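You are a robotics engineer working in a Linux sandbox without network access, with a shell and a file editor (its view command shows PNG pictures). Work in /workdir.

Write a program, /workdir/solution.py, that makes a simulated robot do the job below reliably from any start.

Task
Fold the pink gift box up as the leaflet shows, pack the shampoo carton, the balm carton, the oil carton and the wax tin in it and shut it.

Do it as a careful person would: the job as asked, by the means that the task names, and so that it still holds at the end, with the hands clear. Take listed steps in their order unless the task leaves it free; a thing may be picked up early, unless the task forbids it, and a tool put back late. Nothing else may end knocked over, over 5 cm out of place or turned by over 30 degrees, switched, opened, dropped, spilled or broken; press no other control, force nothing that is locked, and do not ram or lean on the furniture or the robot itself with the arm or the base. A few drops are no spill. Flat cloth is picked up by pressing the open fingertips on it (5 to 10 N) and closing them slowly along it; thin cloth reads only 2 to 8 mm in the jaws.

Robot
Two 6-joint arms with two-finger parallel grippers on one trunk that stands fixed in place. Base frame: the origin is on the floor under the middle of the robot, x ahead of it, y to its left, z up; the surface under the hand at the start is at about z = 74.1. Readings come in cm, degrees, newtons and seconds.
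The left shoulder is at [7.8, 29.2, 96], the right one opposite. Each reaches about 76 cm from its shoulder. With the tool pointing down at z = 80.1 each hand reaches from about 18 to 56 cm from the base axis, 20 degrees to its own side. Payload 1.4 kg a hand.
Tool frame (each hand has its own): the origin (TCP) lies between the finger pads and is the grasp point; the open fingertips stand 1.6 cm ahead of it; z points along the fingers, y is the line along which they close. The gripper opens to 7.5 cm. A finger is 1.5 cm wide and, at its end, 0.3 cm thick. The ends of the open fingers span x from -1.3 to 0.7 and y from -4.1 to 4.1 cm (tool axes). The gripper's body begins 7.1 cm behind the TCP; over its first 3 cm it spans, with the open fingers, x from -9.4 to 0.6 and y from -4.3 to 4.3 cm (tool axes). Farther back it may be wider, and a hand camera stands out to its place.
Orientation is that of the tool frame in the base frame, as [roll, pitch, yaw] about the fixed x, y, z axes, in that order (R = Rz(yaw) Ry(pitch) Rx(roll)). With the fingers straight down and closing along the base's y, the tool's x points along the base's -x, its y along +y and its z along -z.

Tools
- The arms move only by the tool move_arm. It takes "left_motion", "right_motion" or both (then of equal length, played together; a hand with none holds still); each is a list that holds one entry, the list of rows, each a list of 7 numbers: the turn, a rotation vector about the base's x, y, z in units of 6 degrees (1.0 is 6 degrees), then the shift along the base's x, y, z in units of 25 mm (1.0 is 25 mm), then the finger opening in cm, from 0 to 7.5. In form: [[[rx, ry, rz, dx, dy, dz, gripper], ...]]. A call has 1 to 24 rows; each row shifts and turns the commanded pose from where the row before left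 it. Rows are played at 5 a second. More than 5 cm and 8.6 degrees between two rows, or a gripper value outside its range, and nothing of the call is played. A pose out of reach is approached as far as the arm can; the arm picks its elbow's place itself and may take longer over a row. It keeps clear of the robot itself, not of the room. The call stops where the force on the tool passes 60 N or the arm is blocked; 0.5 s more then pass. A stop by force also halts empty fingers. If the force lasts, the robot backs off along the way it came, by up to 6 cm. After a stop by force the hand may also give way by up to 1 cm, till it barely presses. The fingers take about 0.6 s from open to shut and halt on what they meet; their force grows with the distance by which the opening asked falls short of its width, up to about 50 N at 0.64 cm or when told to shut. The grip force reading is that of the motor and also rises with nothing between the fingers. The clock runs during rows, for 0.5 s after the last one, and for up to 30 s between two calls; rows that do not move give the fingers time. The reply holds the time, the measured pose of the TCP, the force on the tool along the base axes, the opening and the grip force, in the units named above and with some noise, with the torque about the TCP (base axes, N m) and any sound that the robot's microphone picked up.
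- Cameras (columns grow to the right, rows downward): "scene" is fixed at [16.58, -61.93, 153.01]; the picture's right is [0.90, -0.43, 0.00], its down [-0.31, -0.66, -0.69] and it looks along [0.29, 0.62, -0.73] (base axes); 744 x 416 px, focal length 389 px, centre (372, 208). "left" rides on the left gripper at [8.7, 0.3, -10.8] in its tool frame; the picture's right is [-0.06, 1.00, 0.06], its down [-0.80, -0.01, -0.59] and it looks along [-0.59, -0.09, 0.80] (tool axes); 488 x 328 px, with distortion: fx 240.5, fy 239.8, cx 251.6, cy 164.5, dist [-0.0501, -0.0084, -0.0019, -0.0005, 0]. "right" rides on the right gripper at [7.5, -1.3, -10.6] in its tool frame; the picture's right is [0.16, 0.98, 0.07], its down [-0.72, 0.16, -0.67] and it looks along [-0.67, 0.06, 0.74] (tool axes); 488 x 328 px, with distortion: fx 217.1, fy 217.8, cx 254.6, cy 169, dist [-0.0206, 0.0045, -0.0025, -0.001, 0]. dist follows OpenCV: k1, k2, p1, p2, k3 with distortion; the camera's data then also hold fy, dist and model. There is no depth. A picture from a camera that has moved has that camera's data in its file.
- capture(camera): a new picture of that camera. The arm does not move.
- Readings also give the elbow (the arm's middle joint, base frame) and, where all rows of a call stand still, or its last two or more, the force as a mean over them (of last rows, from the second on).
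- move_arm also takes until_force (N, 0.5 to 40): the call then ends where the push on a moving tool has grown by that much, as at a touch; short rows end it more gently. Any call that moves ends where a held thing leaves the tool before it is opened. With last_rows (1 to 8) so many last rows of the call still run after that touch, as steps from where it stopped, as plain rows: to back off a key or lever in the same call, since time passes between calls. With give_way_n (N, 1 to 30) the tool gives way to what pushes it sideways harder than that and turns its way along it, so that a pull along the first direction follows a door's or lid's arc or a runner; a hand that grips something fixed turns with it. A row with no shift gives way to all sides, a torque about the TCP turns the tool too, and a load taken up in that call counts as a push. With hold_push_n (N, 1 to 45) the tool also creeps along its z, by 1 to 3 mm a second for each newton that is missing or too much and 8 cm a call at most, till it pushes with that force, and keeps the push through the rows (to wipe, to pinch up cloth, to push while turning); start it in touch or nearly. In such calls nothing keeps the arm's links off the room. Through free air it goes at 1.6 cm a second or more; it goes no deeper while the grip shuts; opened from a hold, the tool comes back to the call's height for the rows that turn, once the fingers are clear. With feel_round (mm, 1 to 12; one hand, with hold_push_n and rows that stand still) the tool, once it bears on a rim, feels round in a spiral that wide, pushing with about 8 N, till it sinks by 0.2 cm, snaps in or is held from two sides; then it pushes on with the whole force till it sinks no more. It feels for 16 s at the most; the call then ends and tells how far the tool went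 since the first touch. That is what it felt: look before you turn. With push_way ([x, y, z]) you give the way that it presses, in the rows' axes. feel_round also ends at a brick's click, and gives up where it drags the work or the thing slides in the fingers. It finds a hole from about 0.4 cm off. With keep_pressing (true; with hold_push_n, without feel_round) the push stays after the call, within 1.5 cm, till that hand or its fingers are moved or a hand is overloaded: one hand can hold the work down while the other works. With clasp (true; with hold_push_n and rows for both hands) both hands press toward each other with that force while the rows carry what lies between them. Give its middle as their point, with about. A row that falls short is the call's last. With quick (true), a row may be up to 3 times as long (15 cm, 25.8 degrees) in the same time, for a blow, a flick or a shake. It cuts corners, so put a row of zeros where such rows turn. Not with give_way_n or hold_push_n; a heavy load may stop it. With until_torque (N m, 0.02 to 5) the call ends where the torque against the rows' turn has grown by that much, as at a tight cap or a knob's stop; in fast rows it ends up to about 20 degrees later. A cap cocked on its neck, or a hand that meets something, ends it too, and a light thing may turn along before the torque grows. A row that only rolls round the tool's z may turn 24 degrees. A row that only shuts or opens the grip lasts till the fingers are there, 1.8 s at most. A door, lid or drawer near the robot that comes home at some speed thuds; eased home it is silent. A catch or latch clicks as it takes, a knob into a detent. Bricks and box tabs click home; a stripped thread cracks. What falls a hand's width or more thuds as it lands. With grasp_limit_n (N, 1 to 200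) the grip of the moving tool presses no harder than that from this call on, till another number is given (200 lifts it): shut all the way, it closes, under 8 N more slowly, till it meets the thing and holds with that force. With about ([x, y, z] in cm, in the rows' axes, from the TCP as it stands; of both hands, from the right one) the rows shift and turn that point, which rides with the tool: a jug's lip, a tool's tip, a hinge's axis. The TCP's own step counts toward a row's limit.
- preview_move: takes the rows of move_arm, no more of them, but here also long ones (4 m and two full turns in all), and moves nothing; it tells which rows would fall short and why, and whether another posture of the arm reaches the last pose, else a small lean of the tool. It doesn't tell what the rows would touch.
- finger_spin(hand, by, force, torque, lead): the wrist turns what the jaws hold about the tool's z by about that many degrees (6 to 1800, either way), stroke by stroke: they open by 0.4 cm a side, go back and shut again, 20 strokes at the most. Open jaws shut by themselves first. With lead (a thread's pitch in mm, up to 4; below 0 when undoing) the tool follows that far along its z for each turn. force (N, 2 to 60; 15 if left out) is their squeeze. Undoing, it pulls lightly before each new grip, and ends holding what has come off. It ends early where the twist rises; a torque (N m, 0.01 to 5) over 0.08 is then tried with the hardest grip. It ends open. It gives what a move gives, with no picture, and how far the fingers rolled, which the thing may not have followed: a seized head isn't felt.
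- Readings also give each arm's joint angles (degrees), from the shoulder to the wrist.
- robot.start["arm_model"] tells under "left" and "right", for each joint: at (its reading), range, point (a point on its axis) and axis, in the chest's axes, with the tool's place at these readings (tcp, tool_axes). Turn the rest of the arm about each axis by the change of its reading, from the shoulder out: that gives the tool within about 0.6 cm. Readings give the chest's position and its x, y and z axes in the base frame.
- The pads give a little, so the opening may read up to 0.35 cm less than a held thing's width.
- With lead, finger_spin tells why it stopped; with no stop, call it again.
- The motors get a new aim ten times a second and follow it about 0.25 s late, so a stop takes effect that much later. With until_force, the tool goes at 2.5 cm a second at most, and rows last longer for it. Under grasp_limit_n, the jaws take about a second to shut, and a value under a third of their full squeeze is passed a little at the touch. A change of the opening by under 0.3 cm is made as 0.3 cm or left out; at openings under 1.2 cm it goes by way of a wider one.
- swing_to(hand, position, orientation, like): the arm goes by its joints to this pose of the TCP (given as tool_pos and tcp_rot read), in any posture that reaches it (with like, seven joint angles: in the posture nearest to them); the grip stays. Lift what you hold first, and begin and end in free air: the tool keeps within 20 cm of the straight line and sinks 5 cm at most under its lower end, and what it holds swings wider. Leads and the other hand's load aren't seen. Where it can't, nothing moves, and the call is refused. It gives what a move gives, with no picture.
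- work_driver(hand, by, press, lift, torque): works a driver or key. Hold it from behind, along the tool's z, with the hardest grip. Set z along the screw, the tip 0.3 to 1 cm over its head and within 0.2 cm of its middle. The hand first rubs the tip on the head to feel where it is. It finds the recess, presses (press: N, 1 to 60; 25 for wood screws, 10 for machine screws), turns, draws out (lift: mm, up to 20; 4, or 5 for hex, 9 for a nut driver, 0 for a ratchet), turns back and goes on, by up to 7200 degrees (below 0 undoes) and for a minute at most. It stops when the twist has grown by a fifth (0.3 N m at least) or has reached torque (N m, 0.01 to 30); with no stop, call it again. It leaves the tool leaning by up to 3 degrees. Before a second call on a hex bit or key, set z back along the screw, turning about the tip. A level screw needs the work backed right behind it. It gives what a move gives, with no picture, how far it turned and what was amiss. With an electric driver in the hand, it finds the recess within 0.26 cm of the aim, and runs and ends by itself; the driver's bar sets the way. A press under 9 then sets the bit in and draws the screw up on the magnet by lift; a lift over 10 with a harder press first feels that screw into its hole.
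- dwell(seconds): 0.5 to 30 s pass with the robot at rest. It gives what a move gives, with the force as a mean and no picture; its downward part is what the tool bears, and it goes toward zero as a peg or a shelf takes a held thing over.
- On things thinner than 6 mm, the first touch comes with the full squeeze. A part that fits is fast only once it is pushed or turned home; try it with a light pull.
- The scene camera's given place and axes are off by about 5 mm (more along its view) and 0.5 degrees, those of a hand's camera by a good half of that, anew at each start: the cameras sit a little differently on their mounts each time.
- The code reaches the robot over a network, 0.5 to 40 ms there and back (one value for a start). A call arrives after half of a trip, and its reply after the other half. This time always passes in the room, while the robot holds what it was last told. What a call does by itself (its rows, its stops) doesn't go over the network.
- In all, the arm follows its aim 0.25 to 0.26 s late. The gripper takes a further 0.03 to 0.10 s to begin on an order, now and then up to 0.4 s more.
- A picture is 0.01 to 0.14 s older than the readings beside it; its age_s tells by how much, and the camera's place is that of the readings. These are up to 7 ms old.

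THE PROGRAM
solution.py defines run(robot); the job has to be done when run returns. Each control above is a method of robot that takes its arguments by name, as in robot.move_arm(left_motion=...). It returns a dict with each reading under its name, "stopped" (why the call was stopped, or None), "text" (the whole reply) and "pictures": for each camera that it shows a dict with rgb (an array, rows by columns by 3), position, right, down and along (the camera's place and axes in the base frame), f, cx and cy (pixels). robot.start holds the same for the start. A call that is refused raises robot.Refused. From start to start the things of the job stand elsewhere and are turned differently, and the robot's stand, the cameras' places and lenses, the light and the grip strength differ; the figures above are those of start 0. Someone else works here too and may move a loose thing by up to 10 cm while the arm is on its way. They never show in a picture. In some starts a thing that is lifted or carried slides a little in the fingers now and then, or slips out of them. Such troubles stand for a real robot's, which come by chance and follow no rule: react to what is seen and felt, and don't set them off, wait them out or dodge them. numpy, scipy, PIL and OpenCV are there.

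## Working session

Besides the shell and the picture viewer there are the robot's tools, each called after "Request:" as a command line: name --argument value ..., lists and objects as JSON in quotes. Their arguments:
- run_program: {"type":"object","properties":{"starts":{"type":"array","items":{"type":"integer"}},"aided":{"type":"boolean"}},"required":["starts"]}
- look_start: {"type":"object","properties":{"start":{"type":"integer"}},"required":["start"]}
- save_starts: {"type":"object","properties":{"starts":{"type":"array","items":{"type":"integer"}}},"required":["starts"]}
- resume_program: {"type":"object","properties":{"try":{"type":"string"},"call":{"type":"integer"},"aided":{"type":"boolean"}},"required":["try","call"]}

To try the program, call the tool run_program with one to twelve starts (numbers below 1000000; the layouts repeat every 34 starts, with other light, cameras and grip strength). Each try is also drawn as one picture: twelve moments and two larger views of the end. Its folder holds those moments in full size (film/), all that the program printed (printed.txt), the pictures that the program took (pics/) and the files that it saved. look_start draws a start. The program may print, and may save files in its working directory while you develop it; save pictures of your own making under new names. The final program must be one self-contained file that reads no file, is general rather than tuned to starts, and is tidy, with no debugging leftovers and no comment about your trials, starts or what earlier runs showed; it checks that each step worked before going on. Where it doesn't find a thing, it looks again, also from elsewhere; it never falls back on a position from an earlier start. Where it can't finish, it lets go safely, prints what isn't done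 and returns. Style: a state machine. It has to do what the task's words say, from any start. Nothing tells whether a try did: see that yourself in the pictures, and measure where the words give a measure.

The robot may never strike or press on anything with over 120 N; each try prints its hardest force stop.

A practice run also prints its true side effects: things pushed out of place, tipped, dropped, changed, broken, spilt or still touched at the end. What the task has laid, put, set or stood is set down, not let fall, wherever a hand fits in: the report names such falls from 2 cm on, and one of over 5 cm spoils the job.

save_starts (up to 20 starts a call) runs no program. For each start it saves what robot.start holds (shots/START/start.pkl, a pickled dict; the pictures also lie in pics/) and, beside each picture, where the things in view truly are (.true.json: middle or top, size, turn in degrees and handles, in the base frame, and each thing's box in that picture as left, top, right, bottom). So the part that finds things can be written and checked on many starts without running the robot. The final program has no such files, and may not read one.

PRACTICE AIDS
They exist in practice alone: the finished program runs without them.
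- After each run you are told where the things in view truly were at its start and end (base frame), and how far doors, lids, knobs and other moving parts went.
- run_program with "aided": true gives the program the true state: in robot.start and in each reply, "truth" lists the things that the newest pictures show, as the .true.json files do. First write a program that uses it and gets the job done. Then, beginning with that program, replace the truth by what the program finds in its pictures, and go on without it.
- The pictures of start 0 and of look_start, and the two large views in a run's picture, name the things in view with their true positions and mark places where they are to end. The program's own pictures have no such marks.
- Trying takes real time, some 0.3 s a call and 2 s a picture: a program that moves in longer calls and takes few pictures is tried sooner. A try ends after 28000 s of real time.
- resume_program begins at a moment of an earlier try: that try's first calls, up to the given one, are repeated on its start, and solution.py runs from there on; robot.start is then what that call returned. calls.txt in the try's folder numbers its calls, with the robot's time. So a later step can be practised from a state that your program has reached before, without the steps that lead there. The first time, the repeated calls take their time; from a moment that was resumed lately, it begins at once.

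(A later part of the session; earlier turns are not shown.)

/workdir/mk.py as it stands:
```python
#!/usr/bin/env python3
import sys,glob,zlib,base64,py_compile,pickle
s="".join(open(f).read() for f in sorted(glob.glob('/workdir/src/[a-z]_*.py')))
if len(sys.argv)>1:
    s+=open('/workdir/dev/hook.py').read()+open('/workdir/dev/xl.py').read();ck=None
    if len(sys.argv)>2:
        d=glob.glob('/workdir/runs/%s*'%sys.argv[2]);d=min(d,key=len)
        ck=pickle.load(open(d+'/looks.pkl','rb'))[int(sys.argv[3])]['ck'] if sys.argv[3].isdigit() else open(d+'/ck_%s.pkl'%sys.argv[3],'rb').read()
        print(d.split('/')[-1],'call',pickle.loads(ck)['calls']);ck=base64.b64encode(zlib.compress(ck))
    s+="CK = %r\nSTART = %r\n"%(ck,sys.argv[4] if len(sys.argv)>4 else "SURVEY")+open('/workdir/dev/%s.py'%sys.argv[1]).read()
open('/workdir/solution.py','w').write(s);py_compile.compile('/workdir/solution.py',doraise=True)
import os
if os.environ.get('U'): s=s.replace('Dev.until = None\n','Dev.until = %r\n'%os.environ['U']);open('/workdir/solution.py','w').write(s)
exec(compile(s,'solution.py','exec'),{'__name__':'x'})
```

```bash
cd /workdir && ls src dev && wc src/*.py && ./mk.py x1 && python3 -c "import ast;ast.parse(open('solution.py').read())" && wc solution.py
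```

```text
dev:
brief.py
cal1.py
cal2.py
cal3.py
cal4.py
cal5.py
cam.py
cr.py
cs.py
ed.py
exp_lib.py
gp.py
hook.py
kin.py
lk.py
model.py
mont.py
off.py
old
pc.py
pl2.py
plans.py
q1.py
q2.py
q3.py
q4.py
q5.py
sec.sh
seq.py
st.py
sum.py
sv.py
t2.py
t3.py
t4.py
t5.py
t6.py
t7.py
t8.py
tools.py
track0.py
ve.py
vs.py
vs2.py
vs3.py
vs4.py
vs5.py
x1.py
x2.py
x3.py
xl.py

src:
a_geom.py
b_blank.py
c_view.py
d_world.py
e_goods.py
e_rig.py
f_pack.py
g_fold.py
h_job.py
i_run.py
   194    985   6508 src/a_geom.py
   120    684   5125 src/b_blank.py
   164   1177   8713 src/c_view.py
   295   1854  15494 src/d_world.py
    81    472   3713 src/e_goods.py
   410   2495  21570 src/e_rig.py
   213   1231  11311 src/f_pack.py
   636   4173  35567 src/g_fold.py
   356   1714  17612 src/h_job.py
    57    251   2056 src/i_run.py
  2526  15036 127669 total
  2649  16033 135747 solution.py
```

```bash
cd /workdir && cat src/g_fold.py
```

```text
# ---------------------------------------------------------------- folding

OUTER, INNER = 1, -1


def fingertip(lean, across):
    """The lowest point of a fingertip when the hand leans so far toward its camera."""
    return np.array([0.475 * np.sign(lean) - 0.075, across, 1.6])


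class Stance(namedtuple("Stance", "world hand crease along turn lean")):
    """A hand that closes across a crease. Places are given as x (out from the crease) and z (over the table)."""

    def frame(self):
        return self.world.box() @ crease_frame(self.crease)

    def point(self, finger, grip):
        return fingertip(self.lean, -np.sign(self.turn) * finger * grip / 2)

    def step(self, x, z, tilt, grip, finger=OUTER, force=(0, 0)):
        """A positive tilt raises the outer finger."""
        F, point = self.frame(), self.point(finger, grip)
        R = F[:3, :3] @ rot(EY, -tilt) @ rot(EZ, self.turn) @ DOWN @ rot(EY, -self.lean)
        return Step(tool_at(R, apply(F, (x, self.along, z)), point), grip, F[:3, :3] @ (force[0], 0, force[1]), point)

    def where(self, arm, finger=OUTER):
        return apply(inv(self.frame()) @ arm.place(), self.point(finger, arm.width))[::2]

    def as_aimed(self, arm):
        """This stance, at that place along the crease where the arm aims now."""
        return self._replace(along=apply(inv(self.frame()) @ arm.aimed(), self.point(0, 0))[1])

    def polar(self, panel, y):
        """How far from the crease, and at which angle, this place on a panel's middle line now is."""
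        x, _, z = apply(inv(self.frame()) @ self.world.poses()[panel], (0, y, MID))
        return np.hypot(x, z - MID), heading((x, z - MID))

    def astride(self, z, grip):
        """The fingertips at this height on either side of the standing wall."""
        return self.step(-0.35 if self.crease == "front" else 4 * cos(self.world.angle(self.crease)), z, 0, grip, 0)

    def pinch(self, x, tilt, width, press, squeeze=0.0):
        """The inner finger presses on the card at x, and the jaws are told to shut to less than this width."""
        return self.step(x, BOARD, tilt, width, INNER, (0, -press))._replace(grip=width - squeeze)

    def on_corner(self):
        """This stance, turned so that the outer fingertip's lowest corner is the first to meet the card's edge."""
        return self._replace(turn=self.turn - 5 * np.sign(self.turn * self.lean))

    def pin(self, x, tilt, width, press):
        """A pinch that also draws the card a little inward."""
        return self.step(x, BOARD, tilt, width, INNER, (-0.1 * press, -press))

    def pry(self, arm, turn, inward, press):
        """A turn about the inner fingertip from where the hand is, which leaves no twist in the wrist."""
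        F, T, point = self.frame()[:3, :3], arm.place(), self.point(INNER, arm.width)
        return Step(tool_at(rot(F[:, 1], -turn) @ T[:3, :3], apply(T, point), point), arm.grip, F @ (-inward, 0, -press), point)

    def bend(self, x, radius, angle, press):
        """A pinch whose outer fingertip is behind a flap at this angle, so far from its crease."""
        across = behind(radius, angle) - (x, BOARD)
        step = self.step(x, BOARD, heading(across), norm(across), INNER, (-np.interp(angle, (115, 150), (0, 0.3 * press)), -press))
        return step._replace(point=self.point(np.interp(angle, (110, 160), (-1, 0)), step.grip))

    def scoop(self, length, angle, push=0.0, overlap=1.8):
        """The slanted outer finger under the edge of a flap at this angle, and later behind it."""
        steep = max(angle, 65)
        x, z = behind(length, angle) - overlap * ray(steep)
        inward = -np.interp(steep - angle, (0, 25), (0, push))
        return self.step(x, max(z, 0.1), -25, 3.0, force=(inward * cos(angle), inward * sin(angle)))

    def heave(self, length, angle, push=0.0):
        """The slanted, shut fingers under the lid or the back wall, and 2 cm past this place on it."""
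        tilt = np.interp(angle, (5, 20, 48, 76), (-40, -62, -62, -40))
        steep = max(angle, 106 + tilt)
        x, z = behind(length, angle) - 2 * ray(steep)
        return self.step(x, max(z, 0.3), tilt, 0.2, INNER, (-push * sin(angle), push * cos(angle)))

    def lower(self, angle, push=0.0, brace=0.0):
        """The inner finger on the lid, at this angle to the upright back wall; the outer one closes in behind the wall."""
        place = behind(5.6, 90 + angle) + (0, WALL)
        across = (np.interp(angle, (40, 64), (2.5, MID)), 3.8) - place
        return self.step(*place, max(heading(across), -40), min(norm(across), WIDE), INNER,
                         (-brace - push * cos(angle), -push * sin(angle)))

    def tuck(self, lid, flap, push=0.0, down=0.0):
        """From the front, the shut fingertips on the face of the lid's flap, when lid and flap are at these angles."""
        T = self.world.poses(changes={"back": 88, "lid": lid + 2, "flap": flap})["flap"]
        x, _, z = apply(inv(self.frame()) @ T, PANELS["flap"].crease + (0, 2.8, -0.3))
        return self.step(x, z, -40, 0.2, INNER, (-push, -push * cos(lid) - down))

    def stop(self, x, z, down=0.0):
        """The shut fingertips before the front wall, slanted out of the lid's way."""
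        return self.step(x, z, -32, 0.2, INNER, (0, -down))

    def flush(self, rise, down=0.0):
        """The outer fingertip over the rim, and the inner one over the shut lid."""
        return self.step(-0.4, TOP + rise, 0, 1.8, OUTER, (0, -down))

    def clamp(self, wall, tilt, grip, radius=WALL - 0.25, down=0.0):
        """The jaws over the inner wall and the rim, with their tips on the front wall when that is at this angle."""
        return self.step(*(radius * ray(wall) + (0, MID)), tilt, grip, 0, (0, -down))

    def sweep(self, wall, over, push=0.0, outside=0.0):
        """The inner fingertip low on the inner wall, at this angle to the front wall at that; the outer one trails."""
        x, z = WALL * ray(wall) + 0.66 * ray(wall + 62) + behind(1.0, wall + over)
        return self.step(x + outside, max(z, 4.3), -42, 4.6, INNER, (-push, 0))

    def prop(self, wall):
        """The outer fingertip behind the front wall at this angle, and the inner one on the inner wall."""
        return self.step(*behind(3.1, wall), -42, 4.0)

    def roll(self, over, down):
        """The outer fingertip on the upright front wall, and the inner one on the inner wall at this angle to it."""
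        outer = np.array([MID, np.interp(over, (90, 150), (2.7, 2.0))])
        across = outer - (-0.5, WALL + 0.3) - behind(3.3, 88 + over)
        return self.step(*outer, min(heading(across), 0), norm(across), OUTER, (-4, -down))

    def sleeve(self, z, grip, down=0.0, tilt=0):
        """The jaws over the upright front wall, down to this height. A tilt draws the inner wall downward."""
        slant = (WALL - z) * sin(0.7 * tilt)
        return self.step(MID + slant, z, tilt, max(grip, 1 + slant), OUTER, (0, -down))._replace(grip=grip)


def behind(radius, angle):
    """The place on the outer face of a flap at this angle, so far from its crease."""
    return np.array([radius * cos(angle) + MID * sin(angle), MID + radius * sin(angle) - MID * cos(angle)])


class Astride(namedtuple("Astride", "world hand ear turn skew lean")):
    """A hand astride a side wall at an ear. Places are given from the ear's crease: inward, and along the wall."""

    def step(self, finger, inward, along, z, grip, tilt=0, force=(0, 0)):
        """That finger's leading corner at this place; a tilt lowers the outer finger."""
        box, signs = self.world.box(), -np.sign(PANELS[self.ear].crease) * (1, 1, 0)
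        R = rot(EY, -signs[0] * tilt) @ rot(EZ, self.turn + self.skew) @ DOWN @ rot(EY, -self.lean)
        point = fingertip(0.5 - self.fin_leads(), -finger * np.sign(R[0, 1]) * signs[0] * grip / 2)
        place = signs * (inward - HALF_X, along - 7.82, 0) + z * EZ
        return Step(box @ tool_at(R, place, point), grip, box[:3, :3] @ (signs * (*force, 0)), point)

    def fin_leads(self):
        return int(self.turn * PANELS[self.ear].crease[1] < 0)

    def poke(self, angle, push=0.0):
        """The outer fingertip low behind the ear, where it does not tip the side wall."""
        inward, along = 4.4 * sin(angle), -4.4 * cos(angle)
        return self.step(OUTER, inward, along, 1.3, np.clip(2.8 - inward, 3.5, WIDE), 18,
                         (push * cos(angle), push * sin(angle)))

    def swing(self, angle, push=0.0, outside=1.6):
        """The inner finger behind the ear's top edge, and the other one so far outside the wall."""
        lead = 2.5 * np.tan(RAD * (42 - self.lean if self.fin_leads() else self.lean))
        inward, along = 3.5 * sin(angle) - MID * cos(angle), -3.5 * cos(angle) - MID * sin(angle)
        return self.step(INNER, inward, along - lead, 2.2, inward + outside, 0, (push * cos(angle), push * sin(angle)))


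class Hold(namedtuple("Hold", "world hand place turn lean grip")):
    """Fingertips that press the box to the table."""

    def step(self, force=(0, 0, 0)):
        box, point = self.world.box(), fingertip(self.lean, 0)
        R = box[:3, :3] @ rot(EZ, self.turn) @ DOWN @ rot(EY, -self.lean)
        return Step(tool_at(R, apply(box, self.place), point), self.grip, force, point)


def flap_length(name):
    outline = PANELS[name].outline
    return apply(inv(crease_frame(name)), np.column_stack([outline, np.zeros(len(outline))]))[:, 0].max()


class Folder(Packer):
    """The ways of bending the card."""

    slips = 0   # how often a flat flap's edge has slipped off the finger of late

    def crack_forces(self):
        """How hard to press on the card and to draw it, to lift a flat flap's edge."""
        return ((33, 4), (38, 7), (43, 10), (48, 12))[min(self.slips, 3)]

    def count_slip(self, slipped):
        """After some slips the step is planned anew, for a posture that can press hard enough."""
        self.slips = self.slips + 1 if slipped else int(np.clip(self.slips - 1, 0, 3))
        if slipped and self.slips % 3 == 0:
            raise Setback("the card's edge slips off the finger")

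    def stances(self, crease, alongs, leans=(-12, -3, 4, 12, 19, 26)):
        for hand, along, turn, lean in itertools.product(HANDS, alongs, (90, -90), leans):
            yield 0.02 * abs(lean - 4) + 0.06 * abs(along - alongs[0]), Stance(self.world, hand, crease, along, turn, lean)

    def holds(self, places, blocks=(), z=BOARD, grip=6.0, leans=(-20, 3, 20, 35), force=22):
        """Ranked ways of pressing on the box at these places, of which the first is liked best."""
        options = []
        for hand, place, turn, lean in itertools.product(HANDS, places, range(0, 360, 30), leans):
            hold = Hold(self.world, hand, (*place, z), turn, lean, grip)
            options.append((0.05 * norm(np.subtract(place, places[0])) + 0.012 * abs(lean), hand,
                            [hold.step(-force * EZ), hold.step().raised(7.5 - z)], hold))
        return self.rank(options, self.standing() + list(blocks))

    def rim_holds(self, xs, force):
        """Ranked ways of pressing on the rolled front wall, with the fingertips lying across it."""
        holds = self.holds([(x, -7.75) for x in xs], z=TOP, grip=0.3, leans=(0,), force=force)
        return [option for option in holds if abs(sin(option[4].turn)) > 0.4]

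    def press(self, hold, force):
        arm = self.arms[hold.hand]
        arm.settle(hold.step().raised(1))
        if arm.miss(hold.step())[2] > 1.8:
            raise Setback("something is in the way of the holding hand")
        arm.go(hold.step(), hold.step(-force * EZ))
        self.world.loosen_box(0.3, 1)

    def release(self, hold):
        arm = self.arms[hold.hand]
        arm.relax()
        self.lift(hold.hand)
        self.world.loosen_box(0.8, 2)

    def take_hold(self, hold, hand, step, force):
        """One hand holds the box down, and the other waits over its first step."""
        self.travel(**{hold.hand: self.over(hold.step()), hand: self.over(step)})
        self.look_again()
        self.press(hold, force)

    def look_again(self, cameras=CAMERAS, doubts=None):
        """A look that also makes sure that the box still is where the step was planned for."""
        before = self.world.x[:2].copy()
        self.look(cameras, doubts)
        if self.world.match < 0.6 and not doubts:
            self.inspect(cameras)
        if norm(self.world.x[:2] - before) > 2.5 or self.world.match < 0.35:
            raise Setback("the box has been moved")

    def track(self, place):
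        """The panels' poses as the box goes straight to this place (x, y, yaw), with the lid laid flat."""
        track = []
        for between in np.linspace(self.world.x[World.PLACE], place, 6):
            with self.world.box_at(between):
                track.append(self.world.poses(changes={name: 0 for name in NAMES if "back" in lineage(name)}))
        return track

    def pushed(self, track):
        """Each good that lies in the box's track, with the place to which the box would push it."""
        for good in list(self.world.goods.values()):
            gaps = [min(block_distance(good.dots() - 2 * EZ, *block).min() for block in panel_blocks(poses)) for poses in track]
            met = np.less(gaps, min(gaps[0] - 0.2, 1.0))
            if met.any():
                yield good, apply(track[-1]["floor"] @ inv(track[met.argmax() - 1]["floor"]), good.place())

    def toll(self, place):
        """What speaks against bringing the box to this place: goods in the way, or the leaflet."""
        track = self.track(place)
        gaps = [min(self.off_leaflet(corners_of(block)).min() for block in panel_blocks(poses)) for poses in track]
        if min(gaps) < min(gaps[0] - 0.2, 1.0):
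            return np.inf
        return sum(2 + 0.5 * norm(end - good.place()) for good, end in self.pushed(track))

    def put_aside(self, good, track):
        """Moves a good out of the box's track, if a hand can take it; tells whether it did."""
        ease, grasp = self.best(self.grasps(good, 1.6))
        if ease > -6:
            self.pick(good, grasp)
            self.set_down(self.arms[grasp.hand], [block for poses in track[1::2] for block in panel_blocks(poses)])
        return ease > -6

    def move_box(self, place):
        """Brings the box to this place, after putting aside the goods that it would cover, or push far or toward the edge."""
        track = self.track(place)
        met = list(self.pushed(track))
        for good, end in met:
            if self.world.angle("back") > 5 or self.inland(end) < 7 or norm(end - good.place()) > 7:
                self.put_aside(good, track)
        (self.drag if self.handles() else self.slide)(place)
        if met:
            self.seek_goods([good.name for good, _ in met])

    def clear_for(self, plan, enough):
        """Puts aside a good that hinders the plan, if that would be good enough with none about; tells whether it did."""
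< truncated lines 280-387 >
...()

    def spread(self, side, y):
        """Slides the jaws down a side wall at y and opens them, which pushes a good there away from the wall."""
        along = apply(inv(crease_frame(side)), (0, np.clip(y, -4.5, 4.5), 0))[1]
        stance = self.best(self.rank([(cost, s.hand, [s.astride(7, 3.5), s.astride(1.5, 3.0)], s)
                                      for cost, s in self.stances(side, [along])], self.loose(), self.standing()))[1]
        if stance:
            arm = self.arms[stance.hand]
            self.alone(stance.hand, stance.astride(7, 3.5))
            self.look_again([stance.hand, "scene"])
            arm.settle(stance.astride(5.8, 3.5))
            arm.go(*[stance.astride(*way) for way in ((3.5, 3.0), (3.5, 0.5), (1.7, 0.7), (1.5, 2.8))], speed=0.3, rest=2)
            self.lift(stance.hand)
            self.world.loosen_box(0.8, 2)
            self.review(stance.hand)

    def straddle(self, stance, x, press):
        """Presses the inner finger on the card at x, and tells at which tilt the outer one just leaves the table."""
        arm, lowest = self.arms[stance.hand], np.inf
        arm.glide(stance.step(x, 2.5, -5, WIDE, INNER))
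        self.look([stance.hand])
        arm.settle(stance.step(x, 1.2, -5, WIDE, INNER))
        arm.go(stance.pinch(x, -5, WIDE, 0), stance.pinch(x, -5, WIDE, 5), speed=0.3)
        for tilt in range(-5, 4):
            arm.go(stance.pin(x, tilt, WIDE, press), speed=0.5)
            lowest = min(lowest, stance.where(arm)[1])
            if stance.where(arm)[1] > lowest + 0.15:
                break
        return tilt - (stance.where(arm)[1] - lowest) / WIDE / RAD

    def crack(self, stance, length, rise):
        """Lifts a flat flap's edge by friction, so far that its crease gives."""
        arm, stance = self.arms[stance.hand], stance.on_corner()
        press, draw = self.crack_forces()
        x = length - 7.1 + 0.3 * (self.slips % 5 == 4)
        level = self.straddle(stance, x, press) - 0.3
        arm.go(stance.pin(x, level, WIDE, press))
        arm.go(stance.pin(x, level, 7, press)._replace(grip=6.1), rest=3, grasp_limit_n=0.45 * press)
        low = stance.where(arm)[1]
        for turns in range(18):
            inward = np.clip(draw + 8 * (stance.where(arm, INNER)[0] - x + 0.2), 2, draw)
            arm.nip()
            arm.go(*[stance.pry(arm, turn, inward, press) for turn in (0.3, 1.5, 2.7)])
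            press -= turns > 6
            if stance.where(arm)[1] > low + rise or turns > 1 and arm.squeeze < 1.5 or arm.width < length + 0.3:
                break
        arm.go(stance.pry(arm, 0, 0, 25)._replace(grip=min(arm.width + 1, WIDE)))
        self.let_go(stance, stance.where(arm, INNER)[0], heading(stance.where(arm) - stance.where(arm, INNER)))

    def let_go(self, stance, x, tilt):
        self.arms[stance.hand].glide(stance.pinch(x, tilt, WIDE, 0), stance.step(x + 0.3, 2.5, 26, WIDE, INNER),
                                     speed=1.5, grasp_limit_n=200)
        self.world.loosen_box(0.5, 2)

    def gauge(self, stance, step=None):
        """Looks from here and from over the inner side of the crease, or the step, since one view can't tell a flap's angle."""
        arm, first = self.arms[stance.hand], self.picture(stance.hand)
        arm.glide(step or stance.step(max(stance.where(arm, INNER)[0], -3), 3, 0, WIDE, INNER))
        self.inspect([stance.hand, "scene"], [first])
        if self.world.match < 0.35:
            raise Setback("the box does not look as it should")

    def ratchet(self, stance, length, top, press=24):
        """Takes a flap whose edge is off the table as far over as one pinch can, up to the top angle."""
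        arm, start, upright = self.arms[stance.hand], self.world.angle(stance.crease), min(top, 100)
        edge = behind(length, start)
        x = max(max(edge[0], 0.3) + 0.5 - WIDE, -length - 0.8)
        level = np.interp(edge[1], (1, 2, 4), (-4, -1, 5))
        radius = min(length - 1.2, 0.15 - 0.5 * x)

        def on_edge(angle, tilt):
            return (behind(length, angle) - (x, BOARD)) @ (cos(tilt), sin(tilt))

        arm.settle(stance.step(x, 1.1, level, WIDE, INNER))
        arm.go(stance.pinch(x, level, WIDE, 0), stance.pinch(x, level, WIDE, press))
        if start < 70:
            arm.go(stance.pinch(x, level, 6.9, press, 0.8), rest=2, grasp_limit_n=0.45 * press)
            for tilt in (14, 28):
                width = arm.width - 0.6
                arm.go(stance.pinch(x, tilt, width, press, min(1.2, width - on_edge(upright + 10, 28))), speed=0.5)
            while on_edge(upright + 5, 28) < arm.width < width - 0.5:
                width = arm.width - 0.5
                arm.go(stance.pinch(x, 28, width, press, 0.8), speed=0.5, rest=1)
        if start >= 70 or arm.width < on_edge(100, 28):
            path = [stance.bend(x, radius, angle, press) for angle in np.linspace(100, top if radius > 1.9 else 120, 6)]
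            arm.go(*path, speed=0.5, rest=1, grasp_limit_n=0.7 * press)
            arm.go(*path[::-1], speed=0.5)
        arm.go(stance.pinch(x, 20, WIDE, press), speed=0.5, grasp_limit_n=200)
        self.let_go(stance, x, 20)

    def flap_options(self, name, alongs, length=None, whole=True):
        """Ranked stances for lifting a flap's edge and, if whole, for working it right over."""
        length, back, press = length or flap_length(name), self.world.angle("back"), self.crack_forces()[0]
        return self.rank([(cost + 2 * (not -5 < s.lean < 22), s.hand, [
            s.step(length - 7, 7, 0, WIDE, INNER), s.pin(length - 7.1, -5, WIDE, press), s.pin(length - 7, 26, 6.5, press - 6)]
            + whole * [s.bend(-length - 0.8, 0.55 + length / 2, angle, 24) for angle in (126, 170)]
            + ([self.on_lid(s, back).raised(3)] if back > 5 else []), s)
            for cost, s in self.stances(name, alongs)], self.standing(but="back" if "lid" in lineage(name) else name))

    def on_lid(self, stance, back):
        """The inner finger over its place on the lid, when the back wall is at this angle and the lid in proportion."""
        world, step = self.world, stance.step(flap_length(stance.crease) - 7, 2.5, -4.4, WIDE, INNER)
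        place = apply(inv(world.box()) @ step.T, step.point)
        lid = world.poses(changes={"back": back, "lid": world.angle("lid") * back / max(world.angle("back"), 1)})["lid"]
        return step._replace(T=tool_at(step.T[:3, :3], apply(lid, place), step.point)).raised(back / 12)

    def bear_down(self, stance):
        """Brings the springy lid down near the table with the inner finger."""
        world = self.world
        self.arms[stance.hand].glide(*[self.on_lid(stance, back) for back in np.linspace(world.angle("back"), 0, 4)], speed=1.2)
        for name in ("back", "lid"):
            world.expect(name, min(world.angle(name), 6), 4)

    def ear_stance(self, name):
        end = np.sign(PANELS[name].crease[1])
        places = [(x, -end * y) for x in (0, -4, 4) for y in (3, 10.5, 16)]

        def plan():
            options = []
            for hand, turn, skew, lean in itertools.product(HANDS, (90, -90), (0, -12, 12), (16, 26, 36)):
                s = Astride(self.world, hand, name, turn, skew, lean)
                steps = [s.poke(-45).raised(6), s.poke(-45), s.poke(100, 2), s.swing(30), s.swing(90, 2), s.swing(180)]
                options.append((0.1 * abs(skew) + 0.04 * (36 - lean), hand, steps, s))
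            return self.choose(self.rank(options, self.loose(), self.standing()), self.holds(places))

        return self.arrange(plan)

    def poke_ear(self, stance):
        arm, start = self.arms[stance.hand], min(self.world.angle(stance.ear) - 24, -42)
        arm.glide(stance.poke(start).raised(5))
        self.look([stance.hand])
        arm.settle(stance.poke(start))
        arm.go(*[stance.poke(angle, 2) for angle in np.linspace(start + 20, 80, 6)], speed=0.6)
        arm.go(*[stance.poke(angle) for angle in (50, 20)])

    def turn_ear(self, stance, top):
        """Swings an ear in, and pinches it toward its side wall up to the top angle."""
        arm, start = self.arms[stance.hand], self.world.angle(stance.ear) - 25
        arm.glide(stance.swing(start).raised(4))
        self.look([stance.hand])
        arm.settle(stance.swing(start))
        arm.go(*[stance.swing(angle, 1.5) for angle in np.linspace(start, 110, 5)], stance.swing(130, 1.5, 0.5), speed=0.6)
        arm.go(stance.swing(145, 0, 0.1), stance.swing(top, 0, 0.1), speed=0.3, rest=2, grasp_limit_n=25)
        arm.go(stance.swing(135, 0, 0.1), *[stance.swing(angle) for angle in (110, 90, 70)], speed=0.6, grasp_limit_n=200)

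    def front_stance(self):
        def plan():
            works = self.rank([(cost, s.hand, [s.scoop(11, 0).raised(11), s.scoop(11, 0), s.scoop(9.7, 95), s.clamp(20, -35, 0, down=15),
                                               s.clamp(0, 26, 0, down=18), s.sweep(20, 55, 0, 2), s.prop(90), s.sleeve(1, 1, 14),
                                               s.sleeve(10, 3)], s)
                               for cost, s in self.stances("front", (0, -2, 2))], self.loose(), self.standing("front"))
            return self.choose(works, self.holds([(x, y) for x in (0, -3, 3) for y in (3.5, 5)]))

        return self.arrange(plan, 7, -7.5)

    def scoop_front(self, stance):
        """Gets a finger under the lifted front edge, and raises the three front panels by it."""
        arm, length = self.arms[stance.hand], stance.polar("inner", -17.9)[0]
        arm.settle(stance.scoop(11.2, 0).raised(0.5))
        arm.go(stance.step(10.6, 0, -25, 3, force=(0, -2)))
        arm.follow([stance.scoop(length, angle, 4) for angle in range(6, 99)], 1, 8, 1.3)

    def curl_front(self, stance):
        """Clamps the inner wall and the rim and turns them together, since a stiff rim would keep the tabs from going home."""
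        arm, radius = self.arms[stance.hand], WALL
        arm.go(stance.scoop(9.7, 70), stance.clamp(52, -35, 3.5, 7.5), stance.clamp(45, -35, 3, radius), speed=0.8)
        for grip in (2.5, 1.5):
            radius += WALL - 0.25 - norm(stance.where(arm, 0) - (0, MID))
            arm.go(stance.clamp(45, -35, grip, radius), speed=0.4, rest=1)
        arm.go(stance.clamp(45, -35, 0, radius), speed=0.3, rest=3, grasp_limit_n=35)
        if not 0.13 < arm.width < 0.9:
            raise Setback("the front wall did not come up")
        arm.follow([stance.clamp(wall, -35, 0) for wall in range(45, 2, -1)], 4, 18)
        arm.go(*[stance.clamp(0, tilt, 0, down=18) for tilt in (-20, 0, 26)], speed=0.5, rest=1)
        arm.go(stance.clamp(25, 22, 0), stance.clamp(55, 22, 0), speed=0.6)
        arm.go(stance.clamp(38, 5, 3.5), stance.step(3.2, 10.5, 0, 3.5, 0), grasp_limit_n=200)

    def roll_front(self, stance):
        """Pushes the front wall upright by the inner wall, and rolls that over the ears and down."""
        arm, wall, over = self.arms[stance.hand], min(self.world.angle("front"), 55), min(self.front_roll(), 95)
        arm.glide(self.over(stance.sweep(wall, over, outside=2.2)))
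        arm.settle(stance.sweep(wall, over, outside=2.2))
        arm.go(stance.sweep(wall, over), *[stance.sweep(angle, over + 8, 3) for angle in np.linspace(wall + 8, 70, 4)], speed=0.6)
        arm.follow([stance.prop(angle) for angle in range(42, 92)], 3, 8)
        for over, down in ((95, 2), (115, 5), (135, 8), (152, 8)):
            arm.go(stance.roll(over, down), speed=0.3, rest=1, grasp_limit_n=20)

    def front_roll(self):
        return self.world.angle("rim") + self.world.angle("inner")

    def seat_front(self, stance):
        """Pinches the rolled wall shut. The tabs drag on the floor, less with each pinch, and then drop into the slots."""
        arm = self.arms[stance.hand]
        for squeeze in (30, 45, 50, 50, 50):
            arm.go(stance.sleeve(0.9, 3.0, 2), speed=0.4, rest=1)
            if stance.where(arm)[1] > 3.4:
                break
            arm.go(stance.sleeve(1.1, 0), speed=0.25, rest=4, grasp_limit_n=squeeze)
            if arm.width < 0.98 or self.tabs_clicked():
                break
        shut = 0.5 < arm.width < 1.3 and stance.where(arm)[1] < 3.4
        for tilt in (0, 7, 14, 20):
            if shut and not self.tabs_clicked():
                arm.go(stance.sleeve(1.1, 0.3 * (tilt == 0), 5, tilt), speed=0.3, rest=2, grasp_limit_n=22)
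        arm.go(stance.sleeve(1.1, max(arm.width, 2.5), 2), speed=0.2, rest=1)
        arm.relax()
        arm.go(stance.step(0.75, max(stance.where(arm)[1], 1.8), 0, 6.8), speed=0.5, grasp_limit_n=200)
        if not shut:
            raise Setback("the front wall did not roll over")

    def press_tabs(self, x, most):
        """Presses on the rolled wall from above, ever harder, till the tabs click."""
        hold, = self.arrange(lambda: self.best(self.rim_holds([x], 28)))
        arm = self.arms[hold.hand]
        self.alone(hold.hand, hold.step())
        self.look([hold.hand])
        self.press(hold, 10)
        for force in range(14, most + 1, 4):
            _, across, above = arm.miss(hold.step()) @ self.world.box()[:3, :3]
            if not self.tabs_clicked() and above > -0.7 and abs(across) < 0.55:
                arm.go(hold.step(-force * EZ), speed=0.3, rest=2)
        self.release(hold)
        self.inspect()

    def tabs_clicked(self):
        return sum(arm.clicks for arm in self.arms.values()) >= 2

    def lid_options(self, length, last, alongs=(0, -2, 2)):
        return self.rank([(cost + 0.3 * abs(s.along), s.hand, [
            s.heave(length + 3, 0).raised(7), *[s.heave(length, angle) for angle in (0, 20, 48)], s.heave(8.8, 30), s.heave(8.8, 102),
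            *[s.lower(angle, angle / 9) for angle in (30, 66, 90) if angle <= last]], s)
            for cost, s in self.stances("back", alongs, (-12, 4, 20, 35))], self.loose(), self.standing("back"))

    def raise_lid(self, stance, panel, y):
        """Lifts the lid by its far end, slides in under it, and pushes it close to its hinge till the back wall stands."""
        arm, (length, start) = self.arms[stance.hand], stance.polar(panel, y)
        outside = stance.heave(max(length, stance.polar("flap", 32)[0]) + 3.3, min(start, 40) - 3)
        arm.glide(self.over(outside))
        arm.settle(outside.raised(0.5))
        arm.go(outside._replace(force=-2 * EZ), speed=0.3)
        clear = arm.miss(outside)[2] + 0.25   # slanted fingertips would jam on the table
        if clear > 1.5:
            raise Setback("something is in the way behind the lid")
        arm.go(outside.raised(clear), *[stance.heave(length - 0.6, angle).raised(clear)
                                        for angle in np.linspace(min(start, 40) + 1, 48, 10)], speed=0.7)
        arm.go(stance.heave(14, 40), stance.heave(8.8, 30), speed=0.8)
        arm.go(*[stance.heave(8.8, angle, 2.5) for angle in np.linspace(40, 102, 7)], speed=0.5, rest=1)
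        self.world.loosen_box(0.6, 2)
        self.look(doubts={"back": (12, 92), "lid": (8, 64)})
```

```bash
cd /workdir && sed -n 278,390p src/g_fold.py
```

```text
    def clear_for(self, plan, enough):
        """Puts aside a good that hinders the plan, if that would be good enough with none about; tells whether it did."""
        world = self.world
        with world.without(KINDS):
            free = plan()[0]
        for name, good in list(world.goods.items()) if free > enough else ():
            with world.without(set(KINDS) - {name}):
                hinders = plan()[0] < free - 1.5
            if hinders and self.put_aside(good, []):
                self.seek_goods([name])
                return True
        return False

    def berths(self, least):
        """Places between the arms, so far behind the table's edge at least, to which the box could be brought."""
        world, berths = self.world, []
        square = world.x[3] + wrap(heading(world.table[:, 0]) - world.x[3], 180)
        yaws = square + np.arange(-28, 29, 14) if self.handles() else [world.x[3]]
        for depth, aside, yaw in itertools.product(np.arange(least, 22, 3), range(-16, 17, 8), yaws):
            x = (world.table[:3, 3] @ world.table[:3, 0] + depth - aside * world.table[1, 0]) / world.table[0, 0]
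            if 33 < x and (x < 41 or depth < 17):
                berths.append(np.array([x, aside, yaw]))
        return sorted(berths, key=lambda place: norm((place - world.x[World.PLACE]) * (1, 1, 0.3)))

    def better_berth(self, plan, best, least, fair):
        """A place for the box at which the plan beats this score, or None."""
        berth = None
        for place in self.berths(least):
            toll, met = self.toll(place), [good.name for good, _ in self.pushed(self.track(place))]
            if toll < -best:
                with self.world.box_at(place), self.world.without(met):
                    best, berth = max((best, berth), (plan()[0] - toll, place), key=lambda pair: pair[0])
            if berth is not None and best > fair + 0.5:
                break
        return berth

    def arrange(self, plan, least=7.0, fair=-3.0):
        """The best plan, after moving goods or the box if the plan is less than fair as they stand."""
        for moves_left in range(5, -1, -1):
            found, brink = plan(), 5 * max(least - 1.5 - self.inland(self.world.x[:3]), 0)
            if found[0] - brink >= fair or not moves_left:
                break
            if not self.clear_for(plan, max(fair + brink - 2, found[0] + 1.5)):
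                berth = self.better_berth(plan, found[0] - brink + 1, least, fair)
                if berth is None:
                    break
                self.move_box(berth)
        if found[1] is None:
            raise Setback("the hands have no room for the next step")
        return found[1:]

    def slide(self, place):
        """Presses lightly on the flat blank and slides it to this place (x, y, yaw)."""
        world, options = self.world, []
        for _, cost, hand, _, hold in self.holds([(x, y) for x in (0, -4, 4, -7, 7) for y in (6, 0)], grip=2.0, force=8):
            with world.box_at(place):
                room = self.room(hand, [hold.step(-11 * EZ), hold.step().raised(7)], (), self.standing())[0]
            if room > -1:
                options.append((cost - self.comfort(room), hand, [hold.step(), hold.step().raised(7)], hold))
        hold = self.best(self.rank(options, self.loose(), self.standing()))[1]
        if hold is None:
            return self.slide(self.halfway(place))
        self.alone(hold.hand, hold.step())
        self.look_again([hold.hand, "scene"])
        self.press(hold, 8)
        pull = 2.5 * unit(np.append(place[:2] - world.x[:2], 0))
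        world.x[:2] = place[:2]
        self.arms[hold.hand].go(hold.step(pull - 8 * EZ), speed=0.7, rest=1)
        world.loosen_box(1, 8)
        self.release(hold)
        self.look()

    def halfway(self, place):
        here = self.world.x[World.PLACE]
        if norm(place - here) < 6:
            raise Setback("no hand can move the box")
        return (here + place) / 2

    def handles(self):
        """The walls that stand, and by which the box can be drawn."""
        return [name for name in (*SIDES, "front") if abs(self.world.angle(name) - 90) < 16]

    def drag(self, place):
        """Takes the box by a wall and draws it to this place (x, y, yaw)."""
        world, here, options = self.world, self.world.x[World.PLACE], []
        for cost, s in itertools.chain(*[self.stances(name, (0, -4, 4)) for name in self.handles()]):
            with world.box_at(place):
                room = self.room(s.hand, [s.astride(7, 3.5), s.astride(2.8, 3.5)], (), self.standing())[0]
            if room > -1:
                options.append((cost - self.comfort(room), s.hand, [s.astride(7, 3.5), s.astride(2.8, 3.5)], s))
        stance = self.best(self.rank(options, self.loose(), self.standing()))[1]
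        if stance is None:
            return self.drag(self.halfway(place))
        arm = self.arms[stance.hand]
        self.alone(stance.hand, stance.astride(7, 3.5))
        self.look_again([stance.hand, "scene"])
        arm.settle(stance.astride(5.8, 3.5))
        arm.go(stance.astride(2.8, 3.5), stance.astride(2.8, 0), speed=0.6, rest=2, grasp_limit_n=35)
        grasp, path = inv(arm.place()) @ world.box(), []
        for between in np.linspace(world.x[World.PLACE], place, 5):
            with world.box_at(between):
                path.append(stance.astride(3.0, 0))
        arm.go(*path, speed=0.7, rest=1)
        box = arm.place() @ grasp
        world.x[World.PLACE] = *box[:2, 3], here[2] + wrap(heading(box[:, 0]) - here[2])
        world.loosen_box(1, 5)
        arm.relax()
        arm.go(arm.here()._replace(grip=3.5), grasp_limit_n=200)
        self.lift(stance.hand)
        self.look()

    def spread(self, side, y):
        """Slides the jaws down a side wall at y and opens them, which pushes a good there away from the wall."""
```

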